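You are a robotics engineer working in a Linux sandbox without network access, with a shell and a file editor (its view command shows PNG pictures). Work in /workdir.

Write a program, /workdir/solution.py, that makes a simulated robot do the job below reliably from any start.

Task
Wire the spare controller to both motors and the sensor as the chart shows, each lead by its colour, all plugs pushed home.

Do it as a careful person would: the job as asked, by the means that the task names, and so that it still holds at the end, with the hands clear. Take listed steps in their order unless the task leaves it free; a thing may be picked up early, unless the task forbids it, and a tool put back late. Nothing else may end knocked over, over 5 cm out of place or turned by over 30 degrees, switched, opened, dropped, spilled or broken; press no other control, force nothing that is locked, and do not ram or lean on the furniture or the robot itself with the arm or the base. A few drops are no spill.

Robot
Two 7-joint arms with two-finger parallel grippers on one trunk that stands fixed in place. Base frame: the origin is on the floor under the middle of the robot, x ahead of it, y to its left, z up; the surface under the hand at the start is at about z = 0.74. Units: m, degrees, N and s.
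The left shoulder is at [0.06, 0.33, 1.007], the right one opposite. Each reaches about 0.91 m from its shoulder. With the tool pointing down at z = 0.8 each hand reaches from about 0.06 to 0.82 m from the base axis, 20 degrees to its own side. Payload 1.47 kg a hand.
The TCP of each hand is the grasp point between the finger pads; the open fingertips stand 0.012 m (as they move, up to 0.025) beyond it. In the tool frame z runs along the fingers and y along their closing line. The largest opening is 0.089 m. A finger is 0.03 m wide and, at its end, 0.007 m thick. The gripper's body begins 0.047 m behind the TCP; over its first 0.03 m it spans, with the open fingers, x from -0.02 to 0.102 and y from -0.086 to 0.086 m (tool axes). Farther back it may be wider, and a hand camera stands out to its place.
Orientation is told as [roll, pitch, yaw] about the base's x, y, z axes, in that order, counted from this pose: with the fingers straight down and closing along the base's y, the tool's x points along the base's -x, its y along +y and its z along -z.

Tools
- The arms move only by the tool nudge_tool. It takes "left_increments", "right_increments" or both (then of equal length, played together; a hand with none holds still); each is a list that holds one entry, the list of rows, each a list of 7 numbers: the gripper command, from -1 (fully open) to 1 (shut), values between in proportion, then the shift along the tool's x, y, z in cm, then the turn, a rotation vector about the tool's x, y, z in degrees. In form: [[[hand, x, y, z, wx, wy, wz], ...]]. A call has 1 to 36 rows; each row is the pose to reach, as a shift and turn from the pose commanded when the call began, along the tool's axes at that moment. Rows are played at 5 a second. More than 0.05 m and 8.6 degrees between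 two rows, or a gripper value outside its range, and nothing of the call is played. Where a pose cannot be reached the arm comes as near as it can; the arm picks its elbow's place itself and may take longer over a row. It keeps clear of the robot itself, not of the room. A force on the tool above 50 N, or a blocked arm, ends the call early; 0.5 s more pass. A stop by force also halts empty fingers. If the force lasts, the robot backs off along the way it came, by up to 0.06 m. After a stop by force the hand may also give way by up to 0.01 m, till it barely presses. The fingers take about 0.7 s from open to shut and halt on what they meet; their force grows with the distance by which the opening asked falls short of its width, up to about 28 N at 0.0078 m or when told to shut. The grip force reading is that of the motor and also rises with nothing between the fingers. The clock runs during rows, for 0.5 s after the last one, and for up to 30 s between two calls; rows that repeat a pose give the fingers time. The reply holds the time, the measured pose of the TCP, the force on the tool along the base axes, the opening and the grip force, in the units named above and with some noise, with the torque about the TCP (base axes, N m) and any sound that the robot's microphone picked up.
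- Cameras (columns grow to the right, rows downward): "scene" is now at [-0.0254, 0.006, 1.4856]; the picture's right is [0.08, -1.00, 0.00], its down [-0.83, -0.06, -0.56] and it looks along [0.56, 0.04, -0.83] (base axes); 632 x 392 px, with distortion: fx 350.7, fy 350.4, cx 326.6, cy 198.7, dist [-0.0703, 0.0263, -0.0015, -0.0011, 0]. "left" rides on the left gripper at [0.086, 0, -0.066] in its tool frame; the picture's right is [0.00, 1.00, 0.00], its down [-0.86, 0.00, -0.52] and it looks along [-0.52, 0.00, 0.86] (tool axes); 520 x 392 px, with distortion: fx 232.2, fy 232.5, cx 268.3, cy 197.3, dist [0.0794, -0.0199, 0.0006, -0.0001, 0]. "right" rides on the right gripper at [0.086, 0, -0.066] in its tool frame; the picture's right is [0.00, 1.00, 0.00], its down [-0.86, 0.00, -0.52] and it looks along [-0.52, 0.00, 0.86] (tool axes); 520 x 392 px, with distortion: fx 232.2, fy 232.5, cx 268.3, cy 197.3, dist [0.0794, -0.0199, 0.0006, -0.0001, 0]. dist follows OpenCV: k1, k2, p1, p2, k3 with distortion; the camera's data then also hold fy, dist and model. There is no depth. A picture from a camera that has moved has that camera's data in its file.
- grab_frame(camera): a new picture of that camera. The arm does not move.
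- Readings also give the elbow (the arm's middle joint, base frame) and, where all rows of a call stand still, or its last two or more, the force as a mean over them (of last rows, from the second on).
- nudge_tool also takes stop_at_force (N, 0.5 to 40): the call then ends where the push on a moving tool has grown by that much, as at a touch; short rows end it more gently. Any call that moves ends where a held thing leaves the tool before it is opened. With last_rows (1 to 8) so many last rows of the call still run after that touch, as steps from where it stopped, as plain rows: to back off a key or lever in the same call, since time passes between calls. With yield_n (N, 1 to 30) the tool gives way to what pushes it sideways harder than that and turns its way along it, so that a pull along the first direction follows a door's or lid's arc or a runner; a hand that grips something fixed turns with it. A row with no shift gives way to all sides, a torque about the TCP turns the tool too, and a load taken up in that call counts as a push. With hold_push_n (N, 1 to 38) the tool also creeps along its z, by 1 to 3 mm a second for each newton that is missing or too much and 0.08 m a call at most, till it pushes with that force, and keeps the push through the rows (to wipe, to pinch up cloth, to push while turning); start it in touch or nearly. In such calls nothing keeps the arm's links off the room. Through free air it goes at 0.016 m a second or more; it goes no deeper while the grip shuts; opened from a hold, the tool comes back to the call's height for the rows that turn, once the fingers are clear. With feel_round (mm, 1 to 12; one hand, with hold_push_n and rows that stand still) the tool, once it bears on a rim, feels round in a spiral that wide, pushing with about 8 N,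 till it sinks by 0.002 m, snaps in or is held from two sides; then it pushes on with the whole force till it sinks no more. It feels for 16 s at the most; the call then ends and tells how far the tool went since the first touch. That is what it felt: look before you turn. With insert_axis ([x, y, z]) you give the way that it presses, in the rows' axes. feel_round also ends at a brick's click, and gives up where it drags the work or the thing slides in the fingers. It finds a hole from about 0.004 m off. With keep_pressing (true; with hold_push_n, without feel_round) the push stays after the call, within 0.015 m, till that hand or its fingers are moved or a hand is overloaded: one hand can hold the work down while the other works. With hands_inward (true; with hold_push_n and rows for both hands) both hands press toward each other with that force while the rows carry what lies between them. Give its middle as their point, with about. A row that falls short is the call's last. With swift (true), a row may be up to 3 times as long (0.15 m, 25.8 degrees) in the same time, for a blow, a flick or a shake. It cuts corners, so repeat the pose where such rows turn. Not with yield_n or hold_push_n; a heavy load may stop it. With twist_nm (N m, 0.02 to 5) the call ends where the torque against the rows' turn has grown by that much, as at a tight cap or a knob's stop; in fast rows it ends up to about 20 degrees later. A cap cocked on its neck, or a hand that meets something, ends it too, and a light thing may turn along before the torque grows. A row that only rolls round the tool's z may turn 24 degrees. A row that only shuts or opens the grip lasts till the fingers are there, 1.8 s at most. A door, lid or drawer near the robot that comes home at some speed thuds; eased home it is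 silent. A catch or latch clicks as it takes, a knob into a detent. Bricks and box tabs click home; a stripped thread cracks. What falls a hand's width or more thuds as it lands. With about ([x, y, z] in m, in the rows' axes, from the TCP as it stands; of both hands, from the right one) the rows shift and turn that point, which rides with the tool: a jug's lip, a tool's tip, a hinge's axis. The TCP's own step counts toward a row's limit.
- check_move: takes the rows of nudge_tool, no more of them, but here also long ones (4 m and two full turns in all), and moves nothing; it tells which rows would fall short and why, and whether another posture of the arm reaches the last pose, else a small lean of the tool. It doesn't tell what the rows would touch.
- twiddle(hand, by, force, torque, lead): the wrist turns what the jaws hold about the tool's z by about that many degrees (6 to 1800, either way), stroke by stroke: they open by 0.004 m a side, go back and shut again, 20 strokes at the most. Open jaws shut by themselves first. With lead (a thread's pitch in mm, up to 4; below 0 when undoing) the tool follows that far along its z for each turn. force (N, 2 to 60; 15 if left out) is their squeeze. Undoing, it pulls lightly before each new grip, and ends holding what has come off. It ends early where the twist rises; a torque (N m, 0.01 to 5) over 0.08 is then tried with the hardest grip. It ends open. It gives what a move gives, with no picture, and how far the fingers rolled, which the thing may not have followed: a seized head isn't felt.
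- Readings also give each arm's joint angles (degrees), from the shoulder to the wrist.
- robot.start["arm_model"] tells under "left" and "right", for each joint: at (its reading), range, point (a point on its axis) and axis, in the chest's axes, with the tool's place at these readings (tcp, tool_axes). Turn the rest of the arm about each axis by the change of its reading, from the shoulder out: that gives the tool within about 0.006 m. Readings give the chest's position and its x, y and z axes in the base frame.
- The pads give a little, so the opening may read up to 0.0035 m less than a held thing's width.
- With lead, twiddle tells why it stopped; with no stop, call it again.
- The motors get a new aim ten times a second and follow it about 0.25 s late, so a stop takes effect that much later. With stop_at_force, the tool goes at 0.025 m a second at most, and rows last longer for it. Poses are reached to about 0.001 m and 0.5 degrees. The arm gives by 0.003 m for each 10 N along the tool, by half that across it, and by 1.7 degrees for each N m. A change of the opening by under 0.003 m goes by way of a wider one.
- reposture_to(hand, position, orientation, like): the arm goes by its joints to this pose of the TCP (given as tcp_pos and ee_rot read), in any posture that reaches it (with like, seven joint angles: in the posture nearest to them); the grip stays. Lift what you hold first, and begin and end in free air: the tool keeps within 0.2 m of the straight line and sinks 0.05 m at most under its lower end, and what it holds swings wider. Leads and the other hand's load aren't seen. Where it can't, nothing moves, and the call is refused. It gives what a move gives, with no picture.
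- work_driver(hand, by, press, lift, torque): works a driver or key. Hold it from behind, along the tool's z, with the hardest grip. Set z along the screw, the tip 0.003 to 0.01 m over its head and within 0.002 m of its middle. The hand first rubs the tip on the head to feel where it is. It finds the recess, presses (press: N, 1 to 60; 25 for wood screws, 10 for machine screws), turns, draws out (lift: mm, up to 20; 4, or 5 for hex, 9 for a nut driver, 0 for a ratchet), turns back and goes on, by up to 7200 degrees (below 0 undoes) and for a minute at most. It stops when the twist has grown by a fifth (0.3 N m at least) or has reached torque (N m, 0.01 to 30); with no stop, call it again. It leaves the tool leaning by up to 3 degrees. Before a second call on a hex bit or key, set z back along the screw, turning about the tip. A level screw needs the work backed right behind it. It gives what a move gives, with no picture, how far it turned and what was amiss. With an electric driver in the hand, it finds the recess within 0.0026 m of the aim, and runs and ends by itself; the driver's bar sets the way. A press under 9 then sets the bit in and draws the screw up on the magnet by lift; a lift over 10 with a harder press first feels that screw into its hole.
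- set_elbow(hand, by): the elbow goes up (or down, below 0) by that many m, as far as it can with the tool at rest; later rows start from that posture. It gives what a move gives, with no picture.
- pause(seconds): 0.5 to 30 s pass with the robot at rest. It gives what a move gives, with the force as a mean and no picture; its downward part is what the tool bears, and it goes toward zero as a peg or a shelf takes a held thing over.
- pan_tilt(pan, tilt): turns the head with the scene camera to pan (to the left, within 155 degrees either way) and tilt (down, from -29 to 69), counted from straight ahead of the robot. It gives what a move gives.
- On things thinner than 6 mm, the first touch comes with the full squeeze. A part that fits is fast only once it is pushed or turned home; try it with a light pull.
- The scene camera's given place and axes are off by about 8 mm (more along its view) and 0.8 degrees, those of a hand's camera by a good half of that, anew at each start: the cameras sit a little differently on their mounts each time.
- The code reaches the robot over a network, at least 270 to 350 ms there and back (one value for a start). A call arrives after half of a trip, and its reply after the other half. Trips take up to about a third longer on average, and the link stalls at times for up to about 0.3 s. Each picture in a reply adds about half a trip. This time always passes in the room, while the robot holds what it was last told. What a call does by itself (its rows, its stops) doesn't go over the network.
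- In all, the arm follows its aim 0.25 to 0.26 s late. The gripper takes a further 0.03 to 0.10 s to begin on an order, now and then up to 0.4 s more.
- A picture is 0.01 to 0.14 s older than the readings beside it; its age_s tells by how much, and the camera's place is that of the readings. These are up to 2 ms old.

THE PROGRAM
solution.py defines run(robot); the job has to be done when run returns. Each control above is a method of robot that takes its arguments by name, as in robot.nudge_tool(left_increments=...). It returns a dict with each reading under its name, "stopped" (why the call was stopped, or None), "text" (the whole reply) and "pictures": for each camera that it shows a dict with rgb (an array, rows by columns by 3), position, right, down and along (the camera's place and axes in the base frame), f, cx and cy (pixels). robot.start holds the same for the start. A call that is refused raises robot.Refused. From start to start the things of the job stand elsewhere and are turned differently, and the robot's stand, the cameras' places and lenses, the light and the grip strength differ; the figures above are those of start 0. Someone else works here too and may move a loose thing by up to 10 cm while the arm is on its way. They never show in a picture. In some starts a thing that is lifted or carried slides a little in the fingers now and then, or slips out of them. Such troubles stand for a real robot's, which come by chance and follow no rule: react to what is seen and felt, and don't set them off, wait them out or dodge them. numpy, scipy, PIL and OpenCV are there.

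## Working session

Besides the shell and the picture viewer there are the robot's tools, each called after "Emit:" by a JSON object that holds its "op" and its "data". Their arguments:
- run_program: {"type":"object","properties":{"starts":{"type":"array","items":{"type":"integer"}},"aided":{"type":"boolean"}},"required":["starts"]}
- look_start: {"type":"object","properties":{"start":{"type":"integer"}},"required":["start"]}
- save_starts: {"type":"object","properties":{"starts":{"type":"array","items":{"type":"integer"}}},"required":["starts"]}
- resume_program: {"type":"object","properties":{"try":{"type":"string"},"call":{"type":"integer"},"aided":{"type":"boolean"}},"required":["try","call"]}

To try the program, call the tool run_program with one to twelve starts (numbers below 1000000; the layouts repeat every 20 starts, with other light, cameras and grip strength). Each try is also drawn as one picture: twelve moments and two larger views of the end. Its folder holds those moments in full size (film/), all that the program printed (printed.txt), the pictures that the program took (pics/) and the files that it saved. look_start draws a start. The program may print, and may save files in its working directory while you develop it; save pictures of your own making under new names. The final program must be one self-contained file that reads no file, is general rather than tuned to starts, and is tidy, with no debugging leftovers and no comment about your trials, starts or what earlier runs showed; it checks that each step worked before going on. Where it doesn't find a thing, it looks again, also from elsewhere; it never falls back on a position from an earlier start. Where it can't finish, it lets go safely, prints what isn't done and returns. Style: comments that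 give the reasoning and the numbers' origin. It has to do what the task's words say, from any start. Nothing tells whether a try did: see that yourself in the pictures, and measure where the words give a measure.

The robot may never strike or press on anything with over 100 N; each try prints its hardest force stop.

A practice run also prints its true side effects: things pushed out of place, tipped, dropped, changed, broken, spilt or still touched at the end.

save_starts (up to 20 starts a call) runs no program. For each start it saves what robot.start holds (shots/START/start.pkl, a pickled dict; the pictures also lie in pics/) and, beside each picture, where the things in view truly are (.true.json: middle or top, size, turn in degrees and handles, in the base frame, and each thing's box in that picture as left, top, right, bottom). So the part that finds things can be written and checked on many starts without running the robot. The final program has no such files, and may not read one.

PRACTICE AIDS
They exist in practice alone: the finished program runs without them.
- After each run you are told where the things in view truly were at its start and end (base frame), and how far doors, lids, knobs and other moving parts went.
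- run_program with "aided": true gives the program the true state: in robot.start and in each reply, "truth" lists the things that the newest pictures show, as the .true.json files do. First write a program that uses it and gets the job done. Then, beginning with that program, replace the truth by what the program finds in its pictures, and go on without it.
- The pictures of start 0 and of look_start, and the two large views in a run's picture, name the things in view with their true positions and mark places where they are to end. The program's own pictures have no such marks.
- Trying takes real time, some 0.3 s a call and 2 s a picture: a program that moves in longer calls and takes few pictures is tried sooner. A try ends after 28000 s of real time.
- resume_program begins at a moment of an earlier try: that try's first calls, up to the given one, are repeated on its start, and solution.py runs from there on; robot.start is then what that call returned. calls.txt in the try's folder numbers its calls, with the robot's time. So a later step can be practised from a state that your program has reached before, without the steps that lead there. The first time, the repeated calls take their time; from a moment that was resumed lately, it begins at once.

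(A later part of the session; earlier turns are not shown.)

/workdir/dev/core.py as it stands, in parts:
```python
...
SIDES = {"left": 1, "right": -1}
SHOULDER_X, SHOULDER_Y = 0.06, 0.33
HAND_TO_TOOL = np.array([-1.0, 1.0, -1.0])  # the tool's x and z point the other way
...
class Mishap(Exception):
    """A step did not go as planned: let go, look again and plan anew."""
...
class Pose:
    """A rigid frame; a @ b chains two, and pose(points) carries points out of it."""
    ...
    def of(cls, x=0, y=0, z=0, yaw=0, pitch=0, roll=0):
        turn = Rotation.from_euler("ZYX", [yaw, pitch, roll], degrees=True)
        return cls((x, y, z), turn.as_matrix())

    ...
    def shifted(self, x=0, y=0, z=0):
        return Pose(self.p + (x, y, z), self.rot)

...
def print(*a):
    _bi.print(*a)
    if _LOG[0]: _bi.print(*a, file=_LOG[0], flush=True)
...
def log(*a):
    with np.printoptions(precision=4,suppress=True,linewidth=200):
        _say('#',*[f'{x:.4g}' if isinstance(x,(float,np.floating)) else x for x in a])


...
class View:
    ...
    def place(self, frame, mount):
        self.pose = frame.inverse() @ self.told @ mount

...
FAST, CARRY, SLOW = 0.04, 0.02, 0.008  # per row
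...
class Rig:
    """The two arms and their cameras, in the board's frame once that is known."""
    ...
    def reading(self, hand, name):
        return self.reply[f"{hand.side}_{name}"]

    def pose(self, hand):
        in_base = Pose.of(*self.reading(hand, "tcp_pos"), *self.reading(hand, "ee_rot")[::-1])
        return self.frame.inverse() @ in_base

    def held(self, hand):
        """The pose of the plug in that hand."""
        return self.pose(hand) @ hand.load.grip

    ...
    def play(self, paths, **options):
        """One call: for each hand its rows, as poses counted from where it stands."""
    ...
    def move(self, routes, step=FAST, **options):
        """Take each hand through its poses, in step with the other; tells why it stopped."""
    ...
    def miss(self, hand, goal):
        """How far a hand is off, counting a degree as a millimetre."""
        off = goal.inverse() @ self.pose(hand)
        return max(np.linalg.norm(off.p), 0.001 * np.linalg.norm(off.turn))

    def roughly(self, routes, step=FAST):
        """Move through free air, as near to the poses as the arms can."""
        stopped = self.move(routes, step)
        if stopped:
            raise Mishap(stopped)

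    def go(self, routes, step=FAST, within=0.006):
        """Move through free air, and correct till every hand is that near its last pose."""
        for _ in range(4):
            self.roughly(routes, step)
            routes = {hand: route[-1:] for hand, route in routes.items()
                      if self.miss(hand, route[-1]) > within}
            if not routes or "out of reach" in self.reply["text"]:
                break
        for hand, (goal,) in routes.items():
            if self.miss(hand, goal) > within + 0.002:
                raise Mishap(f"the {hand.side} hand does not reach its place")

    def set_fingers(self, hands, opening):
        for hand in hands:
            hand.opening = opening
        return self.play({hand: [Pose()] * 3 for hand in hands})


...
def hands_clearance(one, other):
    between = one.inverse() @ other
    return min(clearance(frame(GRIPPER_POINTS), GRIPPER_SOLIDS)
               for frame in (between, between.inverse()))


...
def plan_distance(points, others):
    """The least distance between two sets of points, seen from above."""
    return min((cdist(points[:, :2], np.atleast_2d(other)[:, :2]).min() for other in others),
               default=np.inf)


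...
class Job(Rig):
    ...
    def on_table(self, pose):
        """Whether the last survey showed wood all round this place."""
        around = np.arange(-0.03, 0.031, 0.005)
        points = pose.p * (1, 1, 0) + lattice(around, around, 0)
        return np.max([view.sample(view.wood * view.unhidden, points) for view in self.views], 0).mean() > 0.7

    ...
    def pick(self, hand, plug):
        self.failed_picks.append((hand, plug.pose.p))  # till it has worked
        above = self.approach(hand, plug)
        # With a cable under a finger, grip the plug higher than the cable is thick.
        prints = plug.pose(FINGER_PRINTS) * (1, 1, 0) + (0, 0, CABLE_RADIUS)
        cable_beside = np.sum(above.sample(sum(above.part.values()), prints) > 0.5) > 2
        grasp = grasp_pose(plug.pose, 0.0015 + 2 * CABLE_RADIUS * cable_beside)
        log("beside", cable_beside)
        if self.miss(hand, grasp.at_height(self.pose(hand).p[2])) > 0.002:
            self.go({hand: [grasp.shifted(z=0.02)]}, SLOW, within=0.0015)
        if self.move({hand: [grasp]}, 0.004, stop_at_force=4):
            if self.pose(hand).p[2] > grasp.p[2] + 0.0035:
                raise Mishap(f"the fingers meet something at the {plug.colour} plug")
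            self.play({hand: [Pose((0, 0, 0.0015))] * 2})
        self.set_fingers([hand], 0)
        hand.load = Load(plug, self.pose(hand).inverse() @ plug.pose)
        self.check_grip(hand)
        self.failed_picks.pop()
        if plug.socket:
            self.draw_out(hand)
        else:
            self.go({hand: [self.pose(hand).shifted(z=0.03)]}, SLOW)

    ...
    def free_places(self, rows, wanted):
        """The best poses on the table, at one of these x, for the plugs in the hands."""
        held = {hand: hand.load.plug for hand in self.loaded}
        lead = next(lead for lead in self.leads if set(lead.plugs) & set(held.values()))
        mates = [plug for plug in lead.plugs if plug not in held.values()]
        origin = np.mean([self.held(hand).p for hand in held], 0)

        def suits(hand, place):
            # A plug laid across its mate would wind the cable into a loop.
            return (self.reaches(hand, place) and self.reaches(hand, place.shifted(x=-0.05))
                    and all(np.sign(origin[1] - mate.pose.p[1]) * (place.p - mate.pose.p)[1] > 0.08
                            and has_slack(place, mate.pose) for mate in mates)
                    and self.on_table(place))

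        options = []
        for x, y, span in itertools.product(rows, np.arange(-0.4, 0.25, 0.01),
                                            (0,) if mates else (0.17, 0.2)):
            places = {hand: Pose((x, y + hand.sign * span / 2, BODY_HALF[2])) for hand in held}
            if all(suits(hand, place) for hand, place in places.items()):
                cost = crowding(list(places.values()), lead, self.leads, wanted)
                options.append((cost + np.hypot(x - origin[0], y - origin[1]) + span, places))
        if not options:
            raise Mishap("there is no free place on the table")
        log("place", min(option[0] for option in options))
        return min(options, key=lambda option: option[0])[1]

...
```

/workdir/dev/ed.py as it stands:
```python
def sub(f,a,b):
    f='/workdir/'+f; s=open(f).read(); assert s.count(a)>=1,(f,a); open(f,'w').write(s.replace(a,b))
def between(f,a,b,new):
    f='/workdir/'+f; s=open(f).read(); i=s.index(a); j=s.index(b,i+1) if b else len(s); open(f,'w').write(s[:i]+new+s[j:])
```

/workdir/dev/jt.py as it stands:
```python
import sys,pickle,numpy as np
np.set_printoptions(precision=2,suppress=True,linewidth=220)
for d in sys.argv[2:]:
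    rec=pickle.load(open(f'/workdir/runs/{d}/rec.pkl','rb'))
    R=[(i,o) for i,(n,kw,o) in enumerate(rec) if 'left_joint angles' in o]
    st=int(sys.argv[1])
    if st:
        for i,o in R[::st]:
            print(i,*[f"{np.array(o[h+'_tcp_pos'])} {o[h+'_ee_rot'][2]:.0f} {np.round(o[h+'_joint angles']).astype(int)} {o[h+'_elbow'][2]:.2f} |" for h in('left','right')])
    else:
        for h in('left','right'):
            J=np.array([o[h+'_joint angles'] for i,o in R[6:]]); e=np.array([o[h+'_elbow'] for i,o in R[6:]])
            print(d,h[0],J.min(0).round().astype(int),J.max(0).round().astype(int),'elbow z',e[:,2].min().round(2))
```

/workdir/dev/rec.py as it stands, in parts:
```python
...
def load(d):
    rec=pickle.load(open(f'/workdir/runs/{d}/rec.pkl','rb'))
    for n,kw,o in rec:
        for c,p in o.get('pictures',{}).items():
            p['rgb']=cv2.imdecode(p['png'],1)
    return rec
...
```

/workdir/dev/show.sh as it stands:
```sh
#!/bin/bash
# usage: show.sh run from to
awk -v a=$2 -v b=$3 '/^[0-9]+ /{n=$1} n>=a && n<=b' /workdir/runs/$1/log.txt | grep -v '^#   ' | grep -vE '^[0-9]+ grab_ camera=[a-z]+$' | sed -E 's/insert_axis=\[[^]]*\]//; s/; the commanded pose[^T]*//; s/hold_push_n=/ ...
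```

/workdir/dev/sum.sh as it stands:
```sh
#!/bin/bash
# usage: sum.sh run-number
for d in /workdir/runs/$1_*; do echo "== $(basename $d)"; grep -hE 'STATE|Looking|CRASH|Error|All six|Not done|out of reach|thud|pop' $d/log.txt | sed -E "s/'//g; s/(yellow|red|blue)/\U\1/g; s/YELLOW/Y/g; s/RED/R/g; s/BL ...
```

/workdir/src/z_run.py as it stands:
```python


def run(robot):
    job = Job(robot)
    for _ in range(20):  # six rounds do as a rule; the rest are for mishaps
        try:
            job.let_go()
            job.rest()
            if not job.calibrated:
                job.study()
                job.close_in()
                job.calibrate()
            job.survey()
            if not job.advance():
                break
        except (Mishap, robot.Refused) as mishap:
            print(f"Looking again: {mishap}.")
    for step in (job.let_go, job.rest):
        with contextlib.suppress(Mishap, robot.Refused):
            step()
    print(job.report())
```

```bash
cd /workdir; bash dev/sum.sh 011 120 | grep -v STATE; python3 dev/jt.py 0 $(ls runs | grep ^011); grep -h '# gap' runs/011*/log.txt | awk '{print $(NF-2), $(NF-1), $NF}' | python3 -c "
import sys,numpy as np
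a=[l.split() for l in sys.stdin]; b=np.array([x[:2] for x in a],float)*1000; print(len(a),b.min(0),b.max(0),sum(x[2]=='True' for x in a))"; grep -nE 'STATE|Looking|place' runs/011_start43/log.txt | cut -c1-90 | head -30
```

```text
== 011_start37
All six plugs are home.
== 011_start38
All six plugs are home.
== 011_start39
All six plugs are home.
== 011_start42
All six plugs are home.
== 011_start43
154 right hand out of reach, : row 1 (row 1: the arm would meet the robots body; short by 0.004 m and 0.0 degrees)
Looking again: the fingers do not hold the Y plug squarely.
183 right hand out of reach, : row 4 (row 4: the arm would meet the robots body; short by 0.004 m and 0.0 degrees)
Looking again: the fingers do not hold the Y plug squarely.
Looking again: the right hand cannot get at the Y plug.
Not done: the Y lead is not home in WINCH; the Y lead is not home in port 3.
== 011_start46
All six plugs are home.
== 011_start54
All six plugs are home.
== 011_start55
All six plugs are home.
011_start37 l [-119  -34   45   84  -78   15 -164] [ 17  59 141 156  38 104 -79] elbow z 1.17
011_start37 r [-135  -17   26  108  -75   16 -176] [ 22  50 170 159  17  92 -68] elbow z 1.21
011_start38 l [-118  -25   31   89  -52    3 -175] [ 16  51 141 146  27  96 -75] elbow z 1.17
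011_start38 r [-136  -44   35   94  -61    1 -176] [-13  38 167 154  46  91 -98] elbow z 1.19
011_start39 l [-128  -34   33   64  -49    0 -175] [  14   61  144  143   30   95 -100] elbow z 1.12
011_start39 r [-128  -32   34   84  -45    2 -176] [  8  50 144 150  29  94 -76] elbow z 1.17
011_start42 l [-127  -30   26   80  -47    0 -176] [   6   55  149  150   28   94 -104] elbow z 1.15
011_start42 r [-129  -28   34   74  -45    1 -176] [ 10  57 145 144  27  94 -96] elbow z 1.14
011_start43 l [-119  -38    2   62  -79   14 -169] [ 40  65 140 164  41 112 -70] elbow z 1.12
011_start43 r [-139  -43   70   92  -88   15 -175] [-43  97 148 175  43 122 -79] elbow z 0.97
011_start46 l [-119  -58   48   51  -53    3 -170] [ 19  52 153 147  30  96 -78] elbow z 1.12
011_start46 r [-128  -21   28   82  -64   -3 -175] [   4   54  126  165   36   94 -106] elbow z 1.16
011_start54 l [-124  -38   23   99  -78   15 -173] [ 17  54 140 169  38 103 -78] elbow z 1.2
011_start54 r [-142  -26   53   93  -75   16 -176] [  9  54 153 176  28  95 -79] elbow z 1.19
011_start55 l [-116  -32   28   90  -45    3 -174] [  5  52 141 149  36 101 -96] elbow z 1.17
011_start55 r [-117  -16   26   80  -45   -4 -174] [   7   53  127  160    8   99 -102] elbow z 1.16
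46 [-1.335  -0.9368] [0.6318 1.921 ] 46
63:# STATE {'red': ['yellow', 'blue'], 'yellow': ['red', 'blue'], 'blue': ['yellow']}
92:# place 0.2772
114:# STATE {'red': ['blue'], 'yellow': ['red', 'blue'], 'blue': []}
180:# STATE {'red': [], 'yellow': ['red']}
244:# STATE {'yellow': []}
267:Looking again: the fingers do not hold the yellow plug squarely.
270:# place 0.004395
290:# STATE {'yellow': []}
314:Looking again: the fingers do not hold the yellow plug squarely.
317:# place 0.0001714
337:# STATE {'yellow': []}
354:Looking again: the right hand cannot get at the yellow plug.
355:# place 0.000277
374:# STATE {'yellow': []}
388:# place 0.004218
407:# STATE {'yellow': []}
422:# place 0.00138
441:# STATE {'yellow': []}
456:# place 0.001187
475:# STATE {'yellow': []}
490:# place 0.001023
508:# STATE {'yellow': []}
523:# place 0.002061
542:# STATE {'yellow': []}
557:# place 0.0015
576:# STATE {'yellow': []}
590:# place 0.001268
609:# STATE {'yellow': []}
624:# place 0.001419
643:# STATE {'yellow': []}
```

View /workdir/runs/011_start43/film.png

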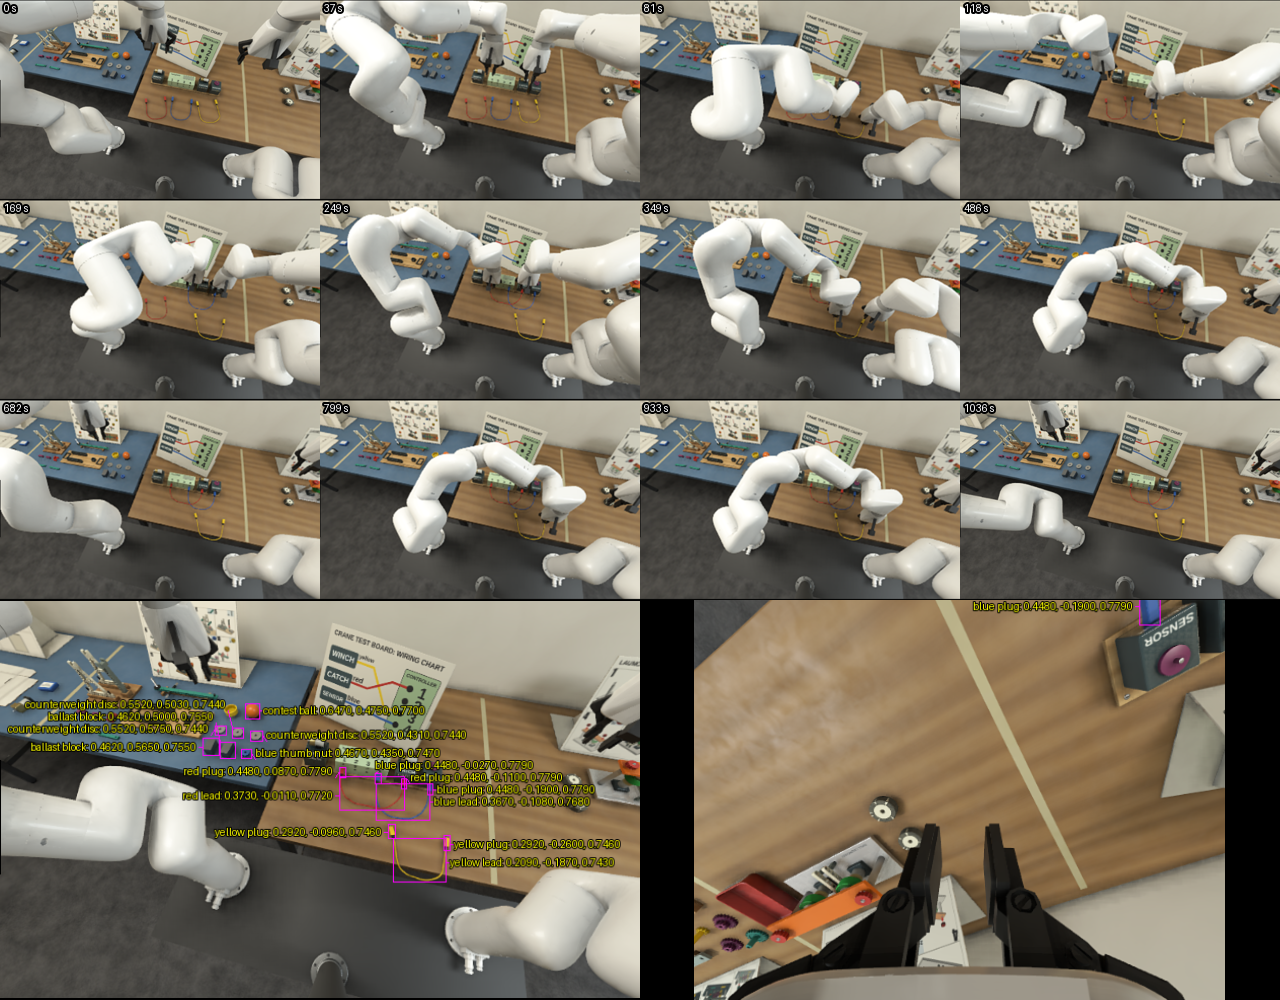

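```bash
cd /workdir; bash dev/show.sh 011_start43 149 156 260; bash dev/show.sh 011_start43 178 185 260;  bash dev/show.sh 011_start43 205 210 260; python3 - <<'E'
import pickle
rec=pickle.load(open('/workdir/runs/011_start43/rec.pkl','rb'))
for i in list(range(38,46))+list(range(136,158)):
    o=rec[i][2]
    if 'right_elbow' in o: print(i,rec[i][0][:4],o['right_tcp_pos'],o['right_ee_rot'][2],o['right_joint angles'],o['right_elbow'])
E
```

```text
149 t=277.7 L[0.2829 -0.0973 0.7958][0.1 0.4 18.2]F[-0.6 -0.3 0.3]w0.0133 
150 t=279.8 R[0.3029 -0.2602 0.8408][0.0 14.0 -0.7]F[0.2 0.5 0.2]w0.0239 
# again [-0.1694 -0.2924 0.0068 -7.4535 -1.2116 -4.8018] 0.9392
152 t=283.2 R[0.2857 -0.2614 0.7901][-0.1 0.2 -7.7]F[0.0 0.2 0.2]w0.0239 
# near [ 0.2944 -0.262 0.7451 -7.2464 0.5586 -8.591 ] 0.9238
# beside False
154 sf4 t=285.4 R[0.2856 -0.2614 0.79][-0.2 0.2 -7.6]F[0.4 0.1 0.2]w0.0239 right hand out of reach, approached as far as the arm can: row 1 (row 1: the arm would meet the robot's body; short by 0.004 m and 0.0 degrees)
155 t=287.1 R[0.2856 -0.2614 0.79][-0.2 0.2 -7.6]F[0.02 0.07 -0.03]w0.0001 
Looking again: the fingers do not hold the yellow plug squarely.
156 t=289.2 R[0.2856 -0.2614 0.79][-0.2 0.2 -7.6]F[0.14 0.16 0.04]w0.0239 
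178 t=335.2 R[0.3012 -0.2565 0.8408][0.0 13.8 -16.3]F[0.5 -0.5 -0.8]w0.0239 
# again [ -0.1698 -0.2872 0.0068 -19.3913 -1.1755 4.3476] 0.9404
180 t=338.4 R[0.2867 -0.2547 0.7911][-0.1 0.2 -19.2]F[0.7 -0.3 -0.2]w0.0239 
181 t=340.1 R[0.2844 -0.2544 0.79][0.0 0.2 -19.1]F[0.1 0.3 1.2]w0.0239 
# near [ 0.2937 -0.2577 0.7449 -20.7994 0.9535 -11.2058] 0.9195
# beside False
183 sf4 t=343.0 R[0.2859 -0.2542 0.778][0.2 -0.2 -20.2]F[0.1 0.1 0.4]w0.0239 right hand out of reach, approached as far as the arm can: row 4 (row 4: the arm would meet the robot's body; short by 0.004 m and 0.0 degrees)
184 t=344.7 R[0.2859 -0.2542 0.7781][0.1 -0.2 -20.1]F[0.06 -0.11 -0.2]w0.0 
Looking again: the fingers do not hold the yellow plug squarely.
185 t=346.9 R[0.2859 -0.2542 0.7781][0.2 -0.2 -20.1]F[0.15 -0.18 0.19]w0.0241 
# marks left (([-0.6663, -0.8217, -0.8848]), (0.0005)) [ 0.0076 0. -0.0194 0. -0.1004 0. ]
206 t=393.9 L[0.2843 -0.0904 0.7952][-0.1 0.1 4.2]F[-0.2 0.0 -1.1]w0.0131 
207 t=396.0 R[0.3027 -0.257 0.8449][0.2 13.8 -18.7]F[0.3 0.6 -0.4]w0.0241 
# again [ -0.1699 -0.2863 0.0067 -23.9317 -1.0732 -3.8102] 0.9386
Looking again: the right hand cannot get at the yellow plug.
# place 0.0002
209 t=398.9 R[0.3845 -0.3604 0.9409][0.1 0.0 -19.7]F[0.7 0.0 -0.2]w0.0241 
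210 t=401.8 L[0.2852 -0.0893 0.7738][0.1 0.1 0.5]F[-0.2 -0.2 0.1]w0.0129 
39 nudg [0.4043, -0.2091, 0.7908] 5.4 [-69.4, 16.5, 85.2, 148.9, -30.8, 33.7, -143.4] [0.1404, -0.391, 1.2874]
40 nudg [0.4042, -0.208, 0.7901] 4.9 [-68.6, 16.4, 84.5, 148.9, -30.7, 33.5, -142.9] [0.1399, -0.3949, 1.2862]
42 nudg [0.4028, -0.2068, 0.7663] 5.4 [-55.6, 18.1, 70.2, 149.1, -36.6, 29.4, -138.9] [0.164, -0.3899, 1.28]
43 nudg [0.4028, -0.2069, 0.7663] 5.4 [-55.7, 18.1, 70.2, 149.1, -36.6, 29.4, -138.9] [0.164, -0.3899, 1.28]
45 nudg [0.4026, -0.2063, 0.7964] 5.4 [-73.3, 15.1, 89.9, 149.5, -28.3, 33.5, -144.7] [0.1308, -0.3878, 1.2883]
136 nudg [0.4356, -0.1084, 0.8491] 0.2 [-82.1, -15.3, 111.1, 130.1, 19.0, 49.1, -164.0] [0.0959, -0.2249, 1.2826]
137 nudg [0.4493, -0.451, 1.0794] -30.0 [-110.5, 43.4, 120.5, 110.3, -36.4, 94.2, -134.6] [0.0374, -0.515, 1.2403]
138 nudg [0.4175, -0.1073, 0.9593] 0.1 [-46.1, 29.0, 85.1, 109.7, -15.7, 84.1, -133.8] [0.1996, -0.3981, 1.2622]
141 nudg [0.3832, -0.3599, 0.9413] -19.9 [-118.7, 51.7, 124.9, 143.8, -41.4, 76.5, -128.8] [-0.0032, -0.5379, 1.2103]
142 nudg [0.3835, -0.3594, 0.9414] -19.9 [-118.6, 51.6, 124.9, 143.7, -41.4, 76.5, -128.7] [-0.0041, -0.5387, 1.2157]
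144 nudg [0.3835, -0.3595, 0.9414] -19.9 [-118.6, 51.5, 124.9, 143.7, -41.4, 76.5, -128.7] [-0.0041, -0.5387, 1.2157]
146 nudg [0.3835, -0.3594, 0.9414] -19.9 [-118.6, 51.6, 124.9, 143.7, -41.4, 76.5, -128.7] [-0.0041, -0.5387, 1.2157]
147 nudg [0.3835, -0.3594, 0.9414] -19.9 [-118.6, 51.6, 124.9, 143.7, -41.4, 76.5, -128.7] [-0.0041, -0.5387, 1.2157]
149 nudg [0.3835, -0.3594, 0.9414] -19.9 [-118.6, 51.6, 124.9, 143.7, -41.4, 76.5, -128.7] [-0.0041, -0.5387, 1.2157]
150 nudg [0.3029, -0.2602, 0.8408] -0.7 [-101.9, 45.2, 113.8, 155.4, -37.6, 67.7, -133.1] [0.0676, -0.5268, 1.2316]
152 nudg [0.2857, -0.2614, 0.7901] -7.7 [-97.6, 92.2, 98.3, 167.6, -82.2, 94.1, -102.2] [0.0752, -0.6271, 1.0014]
154 nudg [0.2856, -0.2614, 0.79] -7.6 [-97.5, 92.2, 98.3, 167.6, -82.1, 94.1, -102.2] [0.0752, -0.6271, 1.0014]
155 nudg [0.2856, -0.2614, 0.79] -7.6 [-97.5, 92.2, 98.3, 167.6, -82.1, 94.1, -102.2] [0.0752, -0.6271, 1.0014]
156 nudg [0.2856, -0.2614, 0.79] -7.6 [-97.5, 92.2, 98.3, 167.6, -82.1, 94.1, -102.2] [0.0752, -0.6271, 1.0014]
157 nudg [0.2795, -0.2615, 0.8497] -7.6 [-95.1, 92.6, 114.5, 165.2, -66.7, 98.8, -101.0] [0.083, -0.6259, 1.0131]
```

```bash
cd /workdir; grep -rhoE "would meet[a-z' ]*" runs/*/printed.txt runs/*/log.txt runs/*/calls.txt | sort | uniq -c; grep -rE "would meet" runs/00*/printed.txt | head -5 | cut -c1-330; cat dev/exp1.py | head -40; python3 - <<'E'
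import pickle,glob,numpy as np,sys
sys.path.insert(0,'/workdir/dev')
import core
from core import *
for i in (0,3,7,12):
    s=pickle.load(open(f'/workdir/shots/{i}/start.pkl','rb')); print(s['arm_model']['left']['point'][0],s['chest position'])
A=[];B=[]
for f in sorted(glob.glob('/workdir/runs/0[01]*/rec.pkl')):
    try: rec=pickle.load(open(f,'rb'))
    except: continue
    for i,(n,kw,o) in enumerate(rec):
        if 'left_elbow' not in o: continue
        P=[Pose.of(*o[h+'_tcp_pos'],*o[h+'_ee_rot'][::-1]) for h in('left','right')]
        A.append((round(hands_clearance(*P),4),f[14:25],i,round(np.linalg.norm(P[0].p-P[1].p),3),round(P[0].yaw),round(P[1].yaw),round(P[0].p[2]-P[1].p[2],3),'meet' in o['text']))
        for p,sg in zip(P,(1,-1)):
            B.append((round(np.hypot(p.p[0]-.06,p.p[1]-.33*sg),3),f[14:25],i,p.p.tolist(),round(p.yaw),'meet' in o['text']))
seen=set()
for a in sorted(A):
    if (a[1],a[2]//10) not in seen and len(seen)<10: seen.add((a[1],a[2]//10)); core._bi.print(*a)
seen=set()
for a in sorted(B):
    if (a[1],a[2]//10) not in seen and len(seen)<10: seen.add((a[1],a[2]//10)); core._bi.print(*a)
E
```

```text
    106 would meet the robot's body
runs/006_start9/printed.txt:9 nudge  t=15.1 L[0.4151 0.0236 0.8285][-2.8 -31.9 5.4]F[0.1 -0.3 -0.5]w0.0244 R[0.4132 -0.2059 0.8299][-3.5 -30.5 7.5]F[-0.9 0.2 0.6]w0.0234 right hand out of reach, approached as far as the arm can: row 4 (row 4: the arm would meet the robot's body; short by 0.003 m and 3.0 degrees)
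runs/006_start9/printed.txt:10 nudge  t=16.1 R[0.4131 -0.2059 0.8298][-3.5 -30.5 7.5]F[0.1 -0.3 -0.2]w0.0234 right hand out of reach, approached as far as the arm can: row 1 (row 1: the arm would meet the robot's body; short by 0.004 m and 4.0 degrees)
runs/006_start9/printed.txt:11 nudge  t=17.2 R[0.4131 -0.206 0.8299][-3.5 -30.5 7.5]F[0.0 0.7 0.3]w0.0234 right hand out of reach, approached as far as the arm can: row 1 (row 1: the arm would meet the robot's body; short by 0.004 m and 4.0 degrees)
runs/006_start9/printed.txt:12 nudge  t=18.2 R[0.4131 -0.2059 0.8299][-3.5 -30.5 7.5]F[0.0 0.2 -0.6]w0.0234 right hand out of reach, approached as far as the arm can: row 1 (row 1: the arm would meet the robot's body; short by 0.004 m and 4.0 degrees)
runs/006_start9/printed.txt:15 nudge  t=21.2 L[0.3987 0.0237 0.8305][9.7 -22.1 -19.8]F[0.0 -0.1 0.0]w0.0244 R[0.4024 -0.2049 0.8306][5.9 -24.4 -12.0]F[0.2 -0.4 0.0]w0.0234 right hand out of reach, approached as far as the arm can: row 5 (row 5: the arm would meet the robot's body; short by 0.004 m and 8.0 degrees)
def run(robot):
    j=Job(robot); j.study(); print(j.wiring); j.calibrate(); leads=j.survey()
    for l in leads:
        for p in l.plugs: log('PLUG',l.colour,(j.frame@p.pose@Pose((0.001,0,0))).numbers())
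        log('on',[o.colour for o in leads if o is not l and l.lies_on(o)],len(l.cable))
    # force profile with one plug
    l=[l for l in leads if l.colour=='red'][0]; p=l.plugs[0]; h=j.left
    g=Pose.of(*p.pose.p[:2],BODY_HALF[2],p.pose.yaw)@GRIP.inverse()
    j.go({h:[g@Pose.of(0.02,0,0.075,0,15)],j.right:[Pose((-0.13,-0.25,0.15))]}); v1=j.look(h)
    j.go({h:[g.shifted(z=0.022)]},within=0.001); v2=j.look(h)
    for vs in ([v1],[v2],[v1,v2]):
        q,ov=fit_plug(vs,'red',Pose.of(*p.pose.p[:2],BODY_HALF[2],p.pose.yaw),(0.01,0.01,0.001,30,2,2)); log('near',(j.frame@q@Pose((0.001,0,0))).numbers(),ov)
    g=Pose.of(*q.p[:2],BODY_HALF[2],q.yaw)@GRIP.inverse()
    j.move({h:[g]},0.004,stop_at_force=4); j.set_fingers([h],0)
    grip=j.pose(h).inverse()@g@GRIP; grip=Pose(grip.p*(1,0,1)); log('grip',grip.p)
    def marks():
        v=j.look(h); v.pose=h.camera@h.mount; log('marks',held_marks(v,'red',grip),((j.frame@j.pose(h)).inverse()@v.told).p)
    marks()
    pre=seat('WINCH',0.013)@grip.inverse()
    j.go({h:[j.pose(h).shifted(z=0.035),pre.shifted(x=-0.02),pre]},CARRY,within=0.0005); marks()
    for k in range(22):
        j.play({h:[Pose((0.001,0,0))]*3})
        if j.force(h)[0]<-16: break
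    marks()
    for k in range(22):
        j.play({h:[Pose((-0.001,0,0))]*3})
        if (j.pose(h)@grip).p[0]<-0.018: break
[0.06, 0.33, 0.0] [0.0001, 0.0, 1.0069]
[0.06, 0.33, 0.0] [0.0001, -0.0001, 1.007]
[0.06, 0.33, 0.0] [0.0, -0.0, 1.007]
[0.06, 0.33, 0.0] [0.0001, -0.0001, 1.0071]
0.0171 010_start35 37 0.152 29 14 0.004 False
0.0172 010_start27 45 0.15 3 -9 0.001 False
0.0184 011_start54 116 0.154 43 29 -0.007 False
0.0191 010_start27 69 0.156 -7 -20 -0.032 False
0.0191 010_start27 70 0.156 -7 -20 -0.032 False
0.0193 009_start36 61 0.156 -2 -17 -0.03 False
0.0194 010_start32 38 0.155 22 7 0.006 False
0.0195 009_start36 59 0.154 -2 -17 -0.005 False
0.0195 011_start37 64 0.155 -13 -27 -0.005 False
0.0197 011_start42 45 0.153 1 -13 -0.002 False
0.224 011_start54 49 [0.2773, -0.2765, 0.8504] 0 False
0.225 010_start34 48 [0.2758, -0.266, 0.8496] 0 False
0.227 010_start30 48 [0.2783, -0.2696, 0.85] 0 False
0.227 011_start43 49 [0.2766, -0.2634, 0.8502] 0 False
0.23 010_start23 48 [0.2805, -0.266, 0.8494] 0 False
0.23 011_start43 157 [0.2795, -0.2615, 0.8497] -8 False
0.232 011_start54 159 [0.2851, -0.2735, 0.7889] -12 False
0.233 010_start30 148 [0.2838, -0.2665, 0.7675] -19 False
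0.233 011_start43 186 [0.2797, -0.2537, 0.851] -20 False
0.233 011_start54 164 [0.2857, -0.2733, 0.797] -12 False
```

```bash
cd /workdir; cat > dev/hh.py <<'E'
import pickle,glob,numpy as np,sys
sys.path.insert(0,'/workdir/dev')
import core
from core import Pose,hands_clearance
A=[]
for f in sorted(glob.glob('/workdir/runs/0*/rec.pkl')):
    if f[14:17]<'007': continue
    try: rec=pickle.load(open(f,'rb'))
    except: continue
    for i,(n,kw,o) in enumerate(rec):
        if 'left_elbow' not in o: continue
        P=[Pose.of(*o[h+'_tcp_pos'],*o[h+'_ee_rot'][::-1]) for h in('left','right')]
        c=np.linalg.norm(P[0]((-0.086,0,0.066))-P[1]((-0.086,0,0.066)))
        if c<0.16 or 'meet' in o['text']: A.append((round(c,3),f[14:25],i,round(hands_clearance(*P),4),P[0].p.round(3).tolist(),P[1].p.round(3).tolist(),round(P[0].yaw),round(P[1].yaw),o['left_elbow'][2],o['right_elbow'][2],'meet' in o['text']))
seen=set()
for a in sorted(A):
    if ((a[1],a[2]//10) not in seen and len(seen)<12) or a[-1]: seen.add((a[1],a[2]//10)); print(*a)
E
python3 dev/hh.py; python3 - <<'E'
import pickle
for d,r in (('011_start54',range(156,166)),('011_start43',range(45,50))):
  rec=pickle.load(open(f'/workdir/runs/{d}/rec.pkl','rb'))
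  for i in r:
    o=rec[i][2]
    if 'right_elbow' in o: print(i,o['left_tcp_pos'],o['left_ee_rot'][2],o['right_tcp_pos'],o['right_ee_rot'][2],o['right_joint angles'],o['right_elbow'])
E
```

```text
0.123 010_start29 99 0.0246 [0.252, 0.143, 0.796] [0.255, -0.022, 0.796] 15 -14 1.3006 1.3008 False
0.126 011_start43 152 0.0259 [0.283, -0.097, 0.796] [0.286, -0.261, 0.79] 18 -8 1.2419 1.0014 False
0.126 011_start43 154 0.0259 [0.283, -0.097, 0.796] [0.286, -0.261, 0.79] 18 -8 1.2419 1.0014 True
0.127 011_start54 158 0.0247 [0.287, -0.106, 0.798] [0.285, -0.272, 0.791] 13 -12 1.2469 1.278 False
0.128 009_start24 96 0.0244 [0.322, 0.163, 0.796] [0.325, 0.0, 0.796] 12 -11 1.301 1.2858 False
0.128 009_start24 206 0.0327 [0.326, -0.032, 0.798] [0.323, -0.224, 0.797] 22 -22 1.2835 1.2992 False
0.128 010_start28 153 0.0231 [0.283, 0.16, 0.797] [0.282, -0.003, 0.797] 10 -13 1.2409 1.0841 False
0.128 010_start29 133 0.0253 [0.282, -0.077, 0.797] [0.286, -0.243, 0.79] 16 -10 1.2756 1.2958 False
0.128 010_start32 155 0.0251 [0.283, 0.042, 0.797] [0.282, -0.123, 0.798] 13 -12 1.3001 1.2496 False
0.128 011_start43 181 0.0277 [0.283, -0.091, 0.796] [0.284, -0.254, 0.79] 5 -19 1.2508 1.0038 False
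0.128 011_start43 183 0.0275 [0.283, -0.091, 0.796] [0.286, -0.254, 0.778] 5 -20 1.2508 0.9737 True
0.128 011_start54 164 0.0264 [0.287, -0.106, 0.798] [0.286, -0.273, 0.797] 13 -12 1.2469 1.2755 False
0.129 009_start36 188 0.025 [0.34, 0.162, 0.791] [0.338, -0.002, 0.796] 11 -13 1.3037 1.2348 False
0.129 009_start36 193 0.0248 [0.34, 0.162, 0.796] [0.338, -0.002, 0.796] 10 -13 1.304 1.2348 False
0.161 009_start29 40 0.0377 [0.24, 0.108, 0.83] [0.273, -0.055, 0.831] 12 9 1.2941 1.1485 True
0.174 009_start29 41 0.0481 [0.248, 0.119, 0.819] [0.273, -0.055, 0.829] 10 8 1.3004 1.1448 True
0.189 009_start29 42 0.0599 [0.255, 0.131, 0.808] [0.273, -0.055, 0.829] 8 8 1.299 1.1448 True
0.201 009_start29 43 0.0663 [0.26, 0.139, 0.799] [0.273, -0.055, 0.829] 5 8 1.299 1.1448 True
0.206 009_start29 44 0.0706 [0.25, 0.144, 0.83] [0.273, -0.055, 0.83] 4 8 1.2908 1.1451 True
0.21 009_start29 45 0.0723 [0.252, 0.146, 0.816] [0.273, -0.055, 0.83] 3 8 1.2923 1.1451 True
0.215 009_start29 46 0.0743 [0.255, 0.149, 0.806] [0.273, -0.055, 0.83] 2 8 1.2967 1.1451 True
0.218 009_start29 47 0.0757 [0.259, 0.151, 0.798] [0.273, -0.055, 0.83] 2 8 1.3001 1.1451 True
0.219 009_start29 48 0.0773 [0.251, 0.153, 0.828] [0.273, -0.055, 0.83] 1 8 1.2874 1.1447 True
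0.221 009_start29 49 0.0777 [0.255, 0.154, 0.815] [0.273, -0.055, 0.83] 1 8 1.2939 1.1447 True
0.222 009_start29 50 0.0784 [0.258, 0.155, 0.806] [0.273, -0.055, 0.83] 1 8 1.2961 1.1447 True
0.222 009_start29 53 0.0788 [0.254, 0.154, 0.816] [0.273, -0.055, 0.831] 0 8 1.2897 1.1463 True
0.223 009_start29 52 0.0803 [0.251, 0.155, 0.831] [0.273, -0.055, 0.831] 0 8 1.2841 1.1463 True
0.223 009_start29 60 0.0788 [0.25, 0.154, 0.83] [0.272, -0.055, 0.83] 0 8 1.2875 1.144 True
0.223 009_start29 61 0.0782 [0.253, 0.154, 0.815] [0.272, -0.055, 0.83] 0 8 1.2909 1.144 True
0.223 009_start29 65 0.0792 [0.254, 0.154, 0.817] [0.272, -0.055, 0.83] 0 8 1.2884 1.144 True
0.223 009_start29 69 0.079 [0.253, 0.154, 0.817] [0.272, -0.055, 0.83] 0 8 1.29 1.144 True
0.224 009_start29 54 0.078 [0.256, 0.154, 0.806] [0.273, -0.055, 0.831] 0 8 1.2934 1.1463 True
0.224 009_start29 56 0.0802 [0.25, 0.156, 0.829] [0.273, -0.055, 0.828] 0 8 1.2856 1.1444 True
0.224 009_start29 57 0.0794 [0.253, 0.155, 0.817] [0.273, -0.055, 0.828] 0 8 1.2917 1.1444 True
0.224 009_start29 58 0.0792 [0.257, 0.156, 0.806] [0.273, -0.055, 0.828] 0 8 1.2967 1.1444 True
0.224 009_start29 68 0.0804 [0.25, 0.155, 0.83] [0.272, -0.055, 0.83] 0 8 1.284 1.144 True
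0.224 009_start29 70 0.0789 [0.256, 0.154, 0.805] [0.272, -0.055, 0.83] 0 8 1.2972 1.144 True
0.224 009_start29 73 0.0789 [0.254, 0.155, 0.816] [0.273, -0.055, 0.83] 0 8 1.2913 1.1487 True
0.225 009_start29 51 0.0796 [0.26, 0.155, 0.798] [0.273, -0.055, 0.83] 0 8 1.2951 1.1447 True
0.225 009_start29 55 0.0778 [0.258, 0.154, 0.797] [0.273, -0.055, 0.831] 0 8 1.2959 1.1463 True
0.225 009_start29 59 0.0791 [0.259, 0.156, 0.799] [0.273, -0.055, 0.828] 0 8 1.2963 1.1444 True
0.225 009_start29 66 0.0802 [0.257, 0.156, 0.807] [0.272, -0.055, 0.83] 0 8 1.2947 1.144 True
0.225 009_start29 72 0.0803 [0.252, 0.156, 0.828] [0.273, -0.055, 0.83] 0 8 1.2869 1.1487 True
0.225 009_start29 76 0.0804 [0.25, 0.156, 0.83] [0.273, -0.055, 0.83] 0 8 1.2847 1.1487 True
0.225 009_start29 79 0.0783 [0.259, 0.155, 0.798] [0.273, -0.055, 0.83] 0 8 1.2992 1.1487 True
0.225 009_start29 80 0.0815 [0.25, 0.156, 0.83] [0.273, -0.056, 0.83] 0 8 1.2817 1.1487 True
0.226 009_start29 62 0.079 [0.256, 0.156, 0.804] [0.272, -0.055, 0.83] 0 8 1.2945 1.144 True
0.226 009_start29 63 0.0789 [0.257, 0.156, 0.797] [0.272, -0.055, 0.83] 0 8 1.2974 1.144 True
0.226 009_start29 64 0.0815 [0.25, 0.157, 0.831] [0.272, -0.055, 0.83] 0 8 1.2857 1.144 True
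0.226 009_start29 67 0.0802 [0.258, 0.156, 0.798] [0.272, -0.055, 0.83] 0 8 1.2972 1.144 True
0.226 009_start29 71 0.0802 [0.258, 0.156, 0.798] [0.272, -0.055, 0.83] 0 8 1.2995 1.144 True
0.226 009_start29 74 0.08 [0.257, 0.157, 0.805] [0.273, -0.055, 0.83] 0 8 1.2959 1.1487 True
0.226 009_start29 77 0.0804 [0.253, 0.156, 0.814] [0.273, -0.055, 0.83] 0 8 1.2913 1.1487 True
0.226 009_start29 78 0.0798 [0.256, 0.156, 0.806] [0.273, -0.055, 0.83] 0 8 1.2943 1.1487 True
0.226 009_start29 81 0.0815 [0.253, 0.156, 0.817] [0.273, -0.056, 0.83] 0 8 1.29 1.1487 True
0.226 009_start29 82 0.0811 [0.256, 0.156, 0.806] [0.273, -0.056, 0.83] 0 8 1.2965 1.1487 True
0.226 009_start29 83 0.0795 [0.258, 0.155, 0.798] [0.273, -0.056, 0.83] 0 8 1.2986 1.1487 True
0.226 009_start29 84 0.081 [0.25, 0.156, 0.831] [0.273, -0.055, 0.829] 0 8 1.2822 1.1487 True
0.226 009_start29 85 0.0809 [0.254, 0.156, 0.817] [0.273, -0.055, 0.829] 0 8 1.2881 1.1487 True
0.227 009_start29 75 0.0809 [0.258, 0.156, 0.797] [0.273, -0.055, 0.83] 0 8 1.2995 1.1487 True
0.227 009_start29 86 0.0812 [0.256, 0.157, 0.805] [0.273, -0.055, 0.829] 0 8 1.2956 1.1487 True
0.227 009_start29 87 0.0803 [0.259, 0.156, 0.798] [0.273, -0.055, 0.829] 0 8 1.2952 1.1487 True
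156 [0.2867, -0.106, 0.7979] 13.4 [0.2996, -0.274, 0.8388] -3.1 [-104.5, 48.6, 113.1, 156.4, -40.1, 69.6, -131.5] [0.0569, -0.5428, 1.219]
158 [0.2867, -0.1062, 0.7979] 13.4 [0.2853, -0.2716, 0.7908] -12.5 [-136.4, 31.4, 140.1, 174.5, -35.5, 35.7, -129.4] [-0.0032, -0.4364, 1.278]
159 [0.2867, -0.1062, 0.7979] 13.4 [0.2851, -0.2735, 0.7889] -12.5 [-137.7, 30.5, 140.8, 174.6, -33.5, 34.9, -131.8] [-0.0029, -0.4319, 1.2787]
161 [0.2867, -0.1061, 0.7979] 13.4 [0.2869, -0.2725, 0.7661] -12.5 [-137.9, 20.6, 142.0, 174.7, -31.0, 25.3, -133.1] [0.034, -0.3961, 1.2932]
162 [0.2867, -0.1061, 0.7979] 13.4 [0.2868, -0.2726, 0.7661] -12.5 [-137.9, 20.6, 142.0, 174.7, -31.1, 25.3, -133.1] [0.034, -0.3961, 1.2932]
164 [0.2867, -0.1061, 0.7979] 13.4 [0.2857, -0.2733, 0.797] -12.4 [-139.4, 32.4, 143.9, 174.2, -31.6, 37.4, -132.4] [-0.0124, -0.4307, 1.2755]
165 [0.4168, 0.1841, 0.7983] 0.4 [0.4214, 0.0105, 0.7982] -0.2 [-110.6, -21.8, 153.2, 121.9, 15.7, 39.5, -147.8] [0.1359, -0.1973, 1.2643]
45 [0.3575, -0.0597, 0.7972] 19.5 [0.4026, -0.2063, 0.7964] 5.4 [-73.3, 15.1, 89.9, 149.5, -28.3, 33.5, -144.7] [0.1308, -0.3878, 1.2883]
46 [0.285, -0.0937, 0.776] -0.1 [0.2846, -0.2633, 0.774] 0.0 [-137.4, 23.8, 143.6, 175.1, -31.2, 27.6, -143.2] [0.0269, -0.406, 1.2942]
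47 [0.2838, -0.0931, 0.7682] -0.1 [0.2837, -0.2634, 0.7673] 0.0 [-136.9, 21.4, 142.8, 175.3, -31.6, 25.1, -143.0] [0.0327, -0.4008, 1.2965]
48 [0.2837, -0.0932, 0.7682] -0.1 [0.2837, -0.2634, 0.7673] 0.0 [-136.9, 21.5, 142.9, 175.3, -31.6, 25.1, -143.0] [0.0327, -0.4008, 1.2965]
49 [0.2771, -0.0942, 0.8487] -0.1 [0.2766, -0.2634, 0.8502] 0.0 [-136.3, 48.6, 148.1, 171.9, -29.0, 55.3, -141.3] [-0.0579, -0.4818, 1.2342]
```

```bash
cd /workdir; python3 - <<'E'
import sys; sys.path.insert(0,'dev')
from ed import *
F='src/f_job.py'; D='src/d_rig.py'
between(D,'    def go(self','    def set_fingers','''    def lift_elbow(self, hand):
        """The arm picks its elbow's place itself; near the shoulder's height it blocks the arm."""
        sunken = self.reading(hand, "elbow")[2] < SHOULDER_Z + 0.09
        if sunken:
            self.reply = self.robot.set_elbow(hand=hand.side, by=0.22)
        return sunken

    def go(self, routes, step=FAST, within=0.006):
        """Move through free air, and correct till every hand is that near its last pose."""
        for _ in range(4):
            self.roughly(routes, step)
            fell_short = "out of reach" in self.reply["text"]
            lifted = [hand for hand in routes if self.lift_elbow(hand)]
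            routes = {hand: route[-1:] for hand, route in routes.items()
                      if self.miss(hand, route[-1]) > within}
            if not routes or fell_short and not lifted:
                break
        for hand, (goal,) in routes.items():
            if self.miss(hand, goal) > within + 0.002:
                raise Mishap(f"the {hand.side} hand does not reach its place")

''')
sub('src/a_head.py','SHOULDER_X, SHOULDER_Y = 0.06, 0.33','SHOULDER_X, SHOULDER_Y, SHOULDER_Z = 0.06, 0.33, 1.007')
between(F,'        if self.move({hand: [grasp]}, 0.004','        self.set_fingers([hand], 0)','''        touched = self.move({hand: [grasp]}, 0.004, stop_at_force=4)
        if self.pose(hand).p[2] > grasp.p[2] + 0.0035:
            raise Mishap(f"the fingers do not get down beside the {plug.colour} plug")
        if touched:
            self.play({hand: [Pose((0, 0, 0.0015))] * 2})
''')
sub(F,'''                    and self.on_table(place))
''','''                    and plan_distance(place.p[None], failed) > 0.04 and self.on_table(place))
''')
sub(F,'''        origin = np.mean([self.held(hand).p for hand in held], 0)
''','''        origin = np.mean([self.held(hand).p for hand in held], 0)
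        failed = [place for _, place in self.failed_picks]
''')
E
cat > dev/inject.py <<'E'

# ---- practice only: fault injection
_play = Rig.play
_S = {}
def _inj_play(self, paths, **options):
    if 'rng' not in _S:
        _S['rng'] = np.random.default_rng(int(abs(sum(self.robot.start['left_joint angles'])) * 10)); _S['n'] = 0
    rng = _S['rng']
    hands = [h for h in paths if h.load and h.opening == 0]
    if hands and not options and _S['n'] < 3:
        h = hands[rng.integers(len(hands))]; n = len(paths[h])
        if np.linalg.norm(paths[h][-1].p) > 0.004 and rng.random() < 0.05 + 0.014 * n:
            k = int(rng.integers(1, n + 1)); _S['n'] += 1
            _play(self, {x: p[:k] for x, p in paths.items()})
            print('INJECT drop', h.side, h.load.plug.colour, f'row {k}/{n}', self.held(h).p.round(3), len(self.loaded), 'call', len(self.robot.calls))
            h.opening = 0.03; _play(self, {h: [Pose()] * 5}); _play(self, {h: [Pose((0, 0, 0.012))] * 3})
            h.opening = 0; _play(self, {h: [Pose()] * 3})
            return 'a held thing left the tool'
    return _play(self, paths, **options)
Rig.play = _inj_play
_plug_in = Job.plug_in
def _inj_plug(self, hand, socket):
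    rng = _S['rng']
    if rng.random() < 0.25:
        d = rng.uniform(-0.004, 0.004); hand.load.grip.p += (d, 0, -d); print('INJECT slide', round(d, 4), socket)
    return _plug_in(self, hand, socket)
Job.plug_in = _inj_plug
E
cat > dev/mk.sh <<'E'
#!/bin/bash
# usage: mk.sh [extra files]
cd /workdir
cat src/a_head.py dev/log.py src/[b-f]_*.py > dev/core.py
cat dev/core.py src/z_run.py "$@" dev/wrap.py > solution.py
python3 -c "import ast;ast.parse(open('solution.py').read())"
E
bash dev/mk.sh
```

```text
(no output)
```

Emit:
{"op": "run_program", "data": {"starts": [43], "aided": true}}

```text
start 43: the program ran to its end; ended at 344 s after 179 calls; force stops 0; side effects: none; picture: runs/012_start43/film.png
truly, at the start (base frame, m): yellow lead middle [0.311, -0.181, 0.743]; yellow plug middle [0.374, -0.096, 0.746], turned -71.0 degrees; yellow plug middle [0.412, -0.21, 0.746], turned -71.0 degrees; red lead middle [0.261, 0.134, 0.743]; red plug middle [0.322, 0.22, 0.746], turned -70.0 degrees; red plug middle [0.363, 0.108, 0.746], turned -70.0 degrees; blue lead middle [0.289, -0.005, 0.743]; blue plug middle [0.371, 0.061, 0.746], turned -86.0 degrees; blue plug middle [0.38, -0.058, 0.746], turned -86.0 degrees; wiring chart middle [0.748, 0.034, 0.873], turned -108.0 degrees; blue thumb nut middle [0.467, 0.435, 0.747], turned -90.0 degrees; counterweight disc middle [0.552, 0.431, 0.744], turned -90.0 degrees
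truly, at the end (base frame, m): yellow lead middle [0.368, 0.097, 0.771]; yellow plug middle [0.448, 0.185, 0.778], turned -90.0 degrees; yellow plug middle [0.448, 0.011, 0.778], turned -89.0 degrees; red lead middle [0.373, -0.011, 0.771]; red plug middle [0.448, 0.087, 0.779], turned -90.0 degrees; red plug middle [0.448, -0.11, 0.779], turned -90.0 degrees; blue lead middle [0.367, -0.108, 0.767]; blue plug middle [0.448, -0.027, 0.779], turned -90.0 degrees; blue plug middle [0.448, -0.19, 0.778], turned -90.0 degrees; ballast block middle [0.462, 0.5, 0.755], turned -93.0 degrees; blue thumb nut middle [0.467, 0.435, 0.747], turned -90.0 degrees; ballast block middle [0.462, 0.565, 0.755], turned -86.0 degrees; counterweight disc middle [0.552, 0.431, 0.744], turned -90.0 degrees; counterweight disc middle [0.552, 0.503, 0.744], turned -90.0 degrees; contest ball middle [0.647, 0.475, 0.77], turned 90.0 degrees; counterweight disc middle [0.552, 0.575, 0.744], turned -90.0 degrees
All six plugs are home.
real time 306
```

```bash
cd /workdir; grep -c set_e runs/012_start43/log.txt; python3 - <<'E'
import pickle
rec=pickle.load(open('/workdir/runs/012_start43/rec.pkl','rb'))
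for i in range(149,159):
    o=rec[i][2]
    if 'right_elbow' in o: print(i,rec[i][0][:5],o['left_tcp_pos'],o['left_ee_rot'][2],o['right_tcp_pos'],o['right_ee_rot'][2],o['right_joint angles'][:4],o['right_elbow'][2])
E
```

```text
0
150 nudge [0.2841, -0.0958, 0.7966] 18.5 [0.2838, -0.2607, 0.789] -8.3 [-131.5, 30.7, 137.7, 173.9] 1.2783
152 nudge [0.2842, -0.0959, 0.7966] 18.5 [0.284, -0.2606, 0.7649] -8.3 [-134.4, 20.5, 140.8, 174.9] 1.2958
153 nudge [0.2842, -0.0959, 0.7966] 18.5 [0.284, -0.2605, 0.7649] -8.3 [-134.4, 20.6, 140.8, 174.9] 1.2967
155 nudge [0.2842, -0.0959, 0.7966] 18.5 [0.2837, -0.2607, 0.794] -8.3 [-137.0, 30.8, 144.6, 174.3] 1.2818
156 nudge [0.419, 0.1838, 0.797] 0.0 [0.4169, 0.012, 0.798] 0.2 [-110.3, -21.4, 153.5, 122.4] 1.2653
158 nudge [0.4255, 0.1855, 0.7977] 0.0 [0.4169, 0.0121, 0.7979] 0.2 [-110.3, -21.5, 153.5, 122.3] 1.2653
```

```bash
cd /workdir; sed -n 150,155p runs/011_start43/calls.txt | cut -c1-80; cat > /tmp/x.py <<'E'
def run(robot):
    j=Job(robot); h=j.right; j.left.opening=0
    say=lambda:print(j.reading(h,'tcp_pos'),j.reading(h,'joint angles'),j.reading(h,'elbow'),'out of reach' in j.reply['text'])
    say(); p=j.pose(h)
    j.go({h:[p]},within=0.0015); say()
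    j.move({h:[p.shifted(z=-0.022)]},0.004,stop_at_force=4); say()
E
bash dev/mk.sh /tmp/x.py
```

```text
150 279.8 s nudge_tool
151 280.2 s grab_frame
152 283.2 s nudge_tool
153 283.6 s grab_frame
154 285.4 s nudge_tool
155 287.1 s nudge_tool
```

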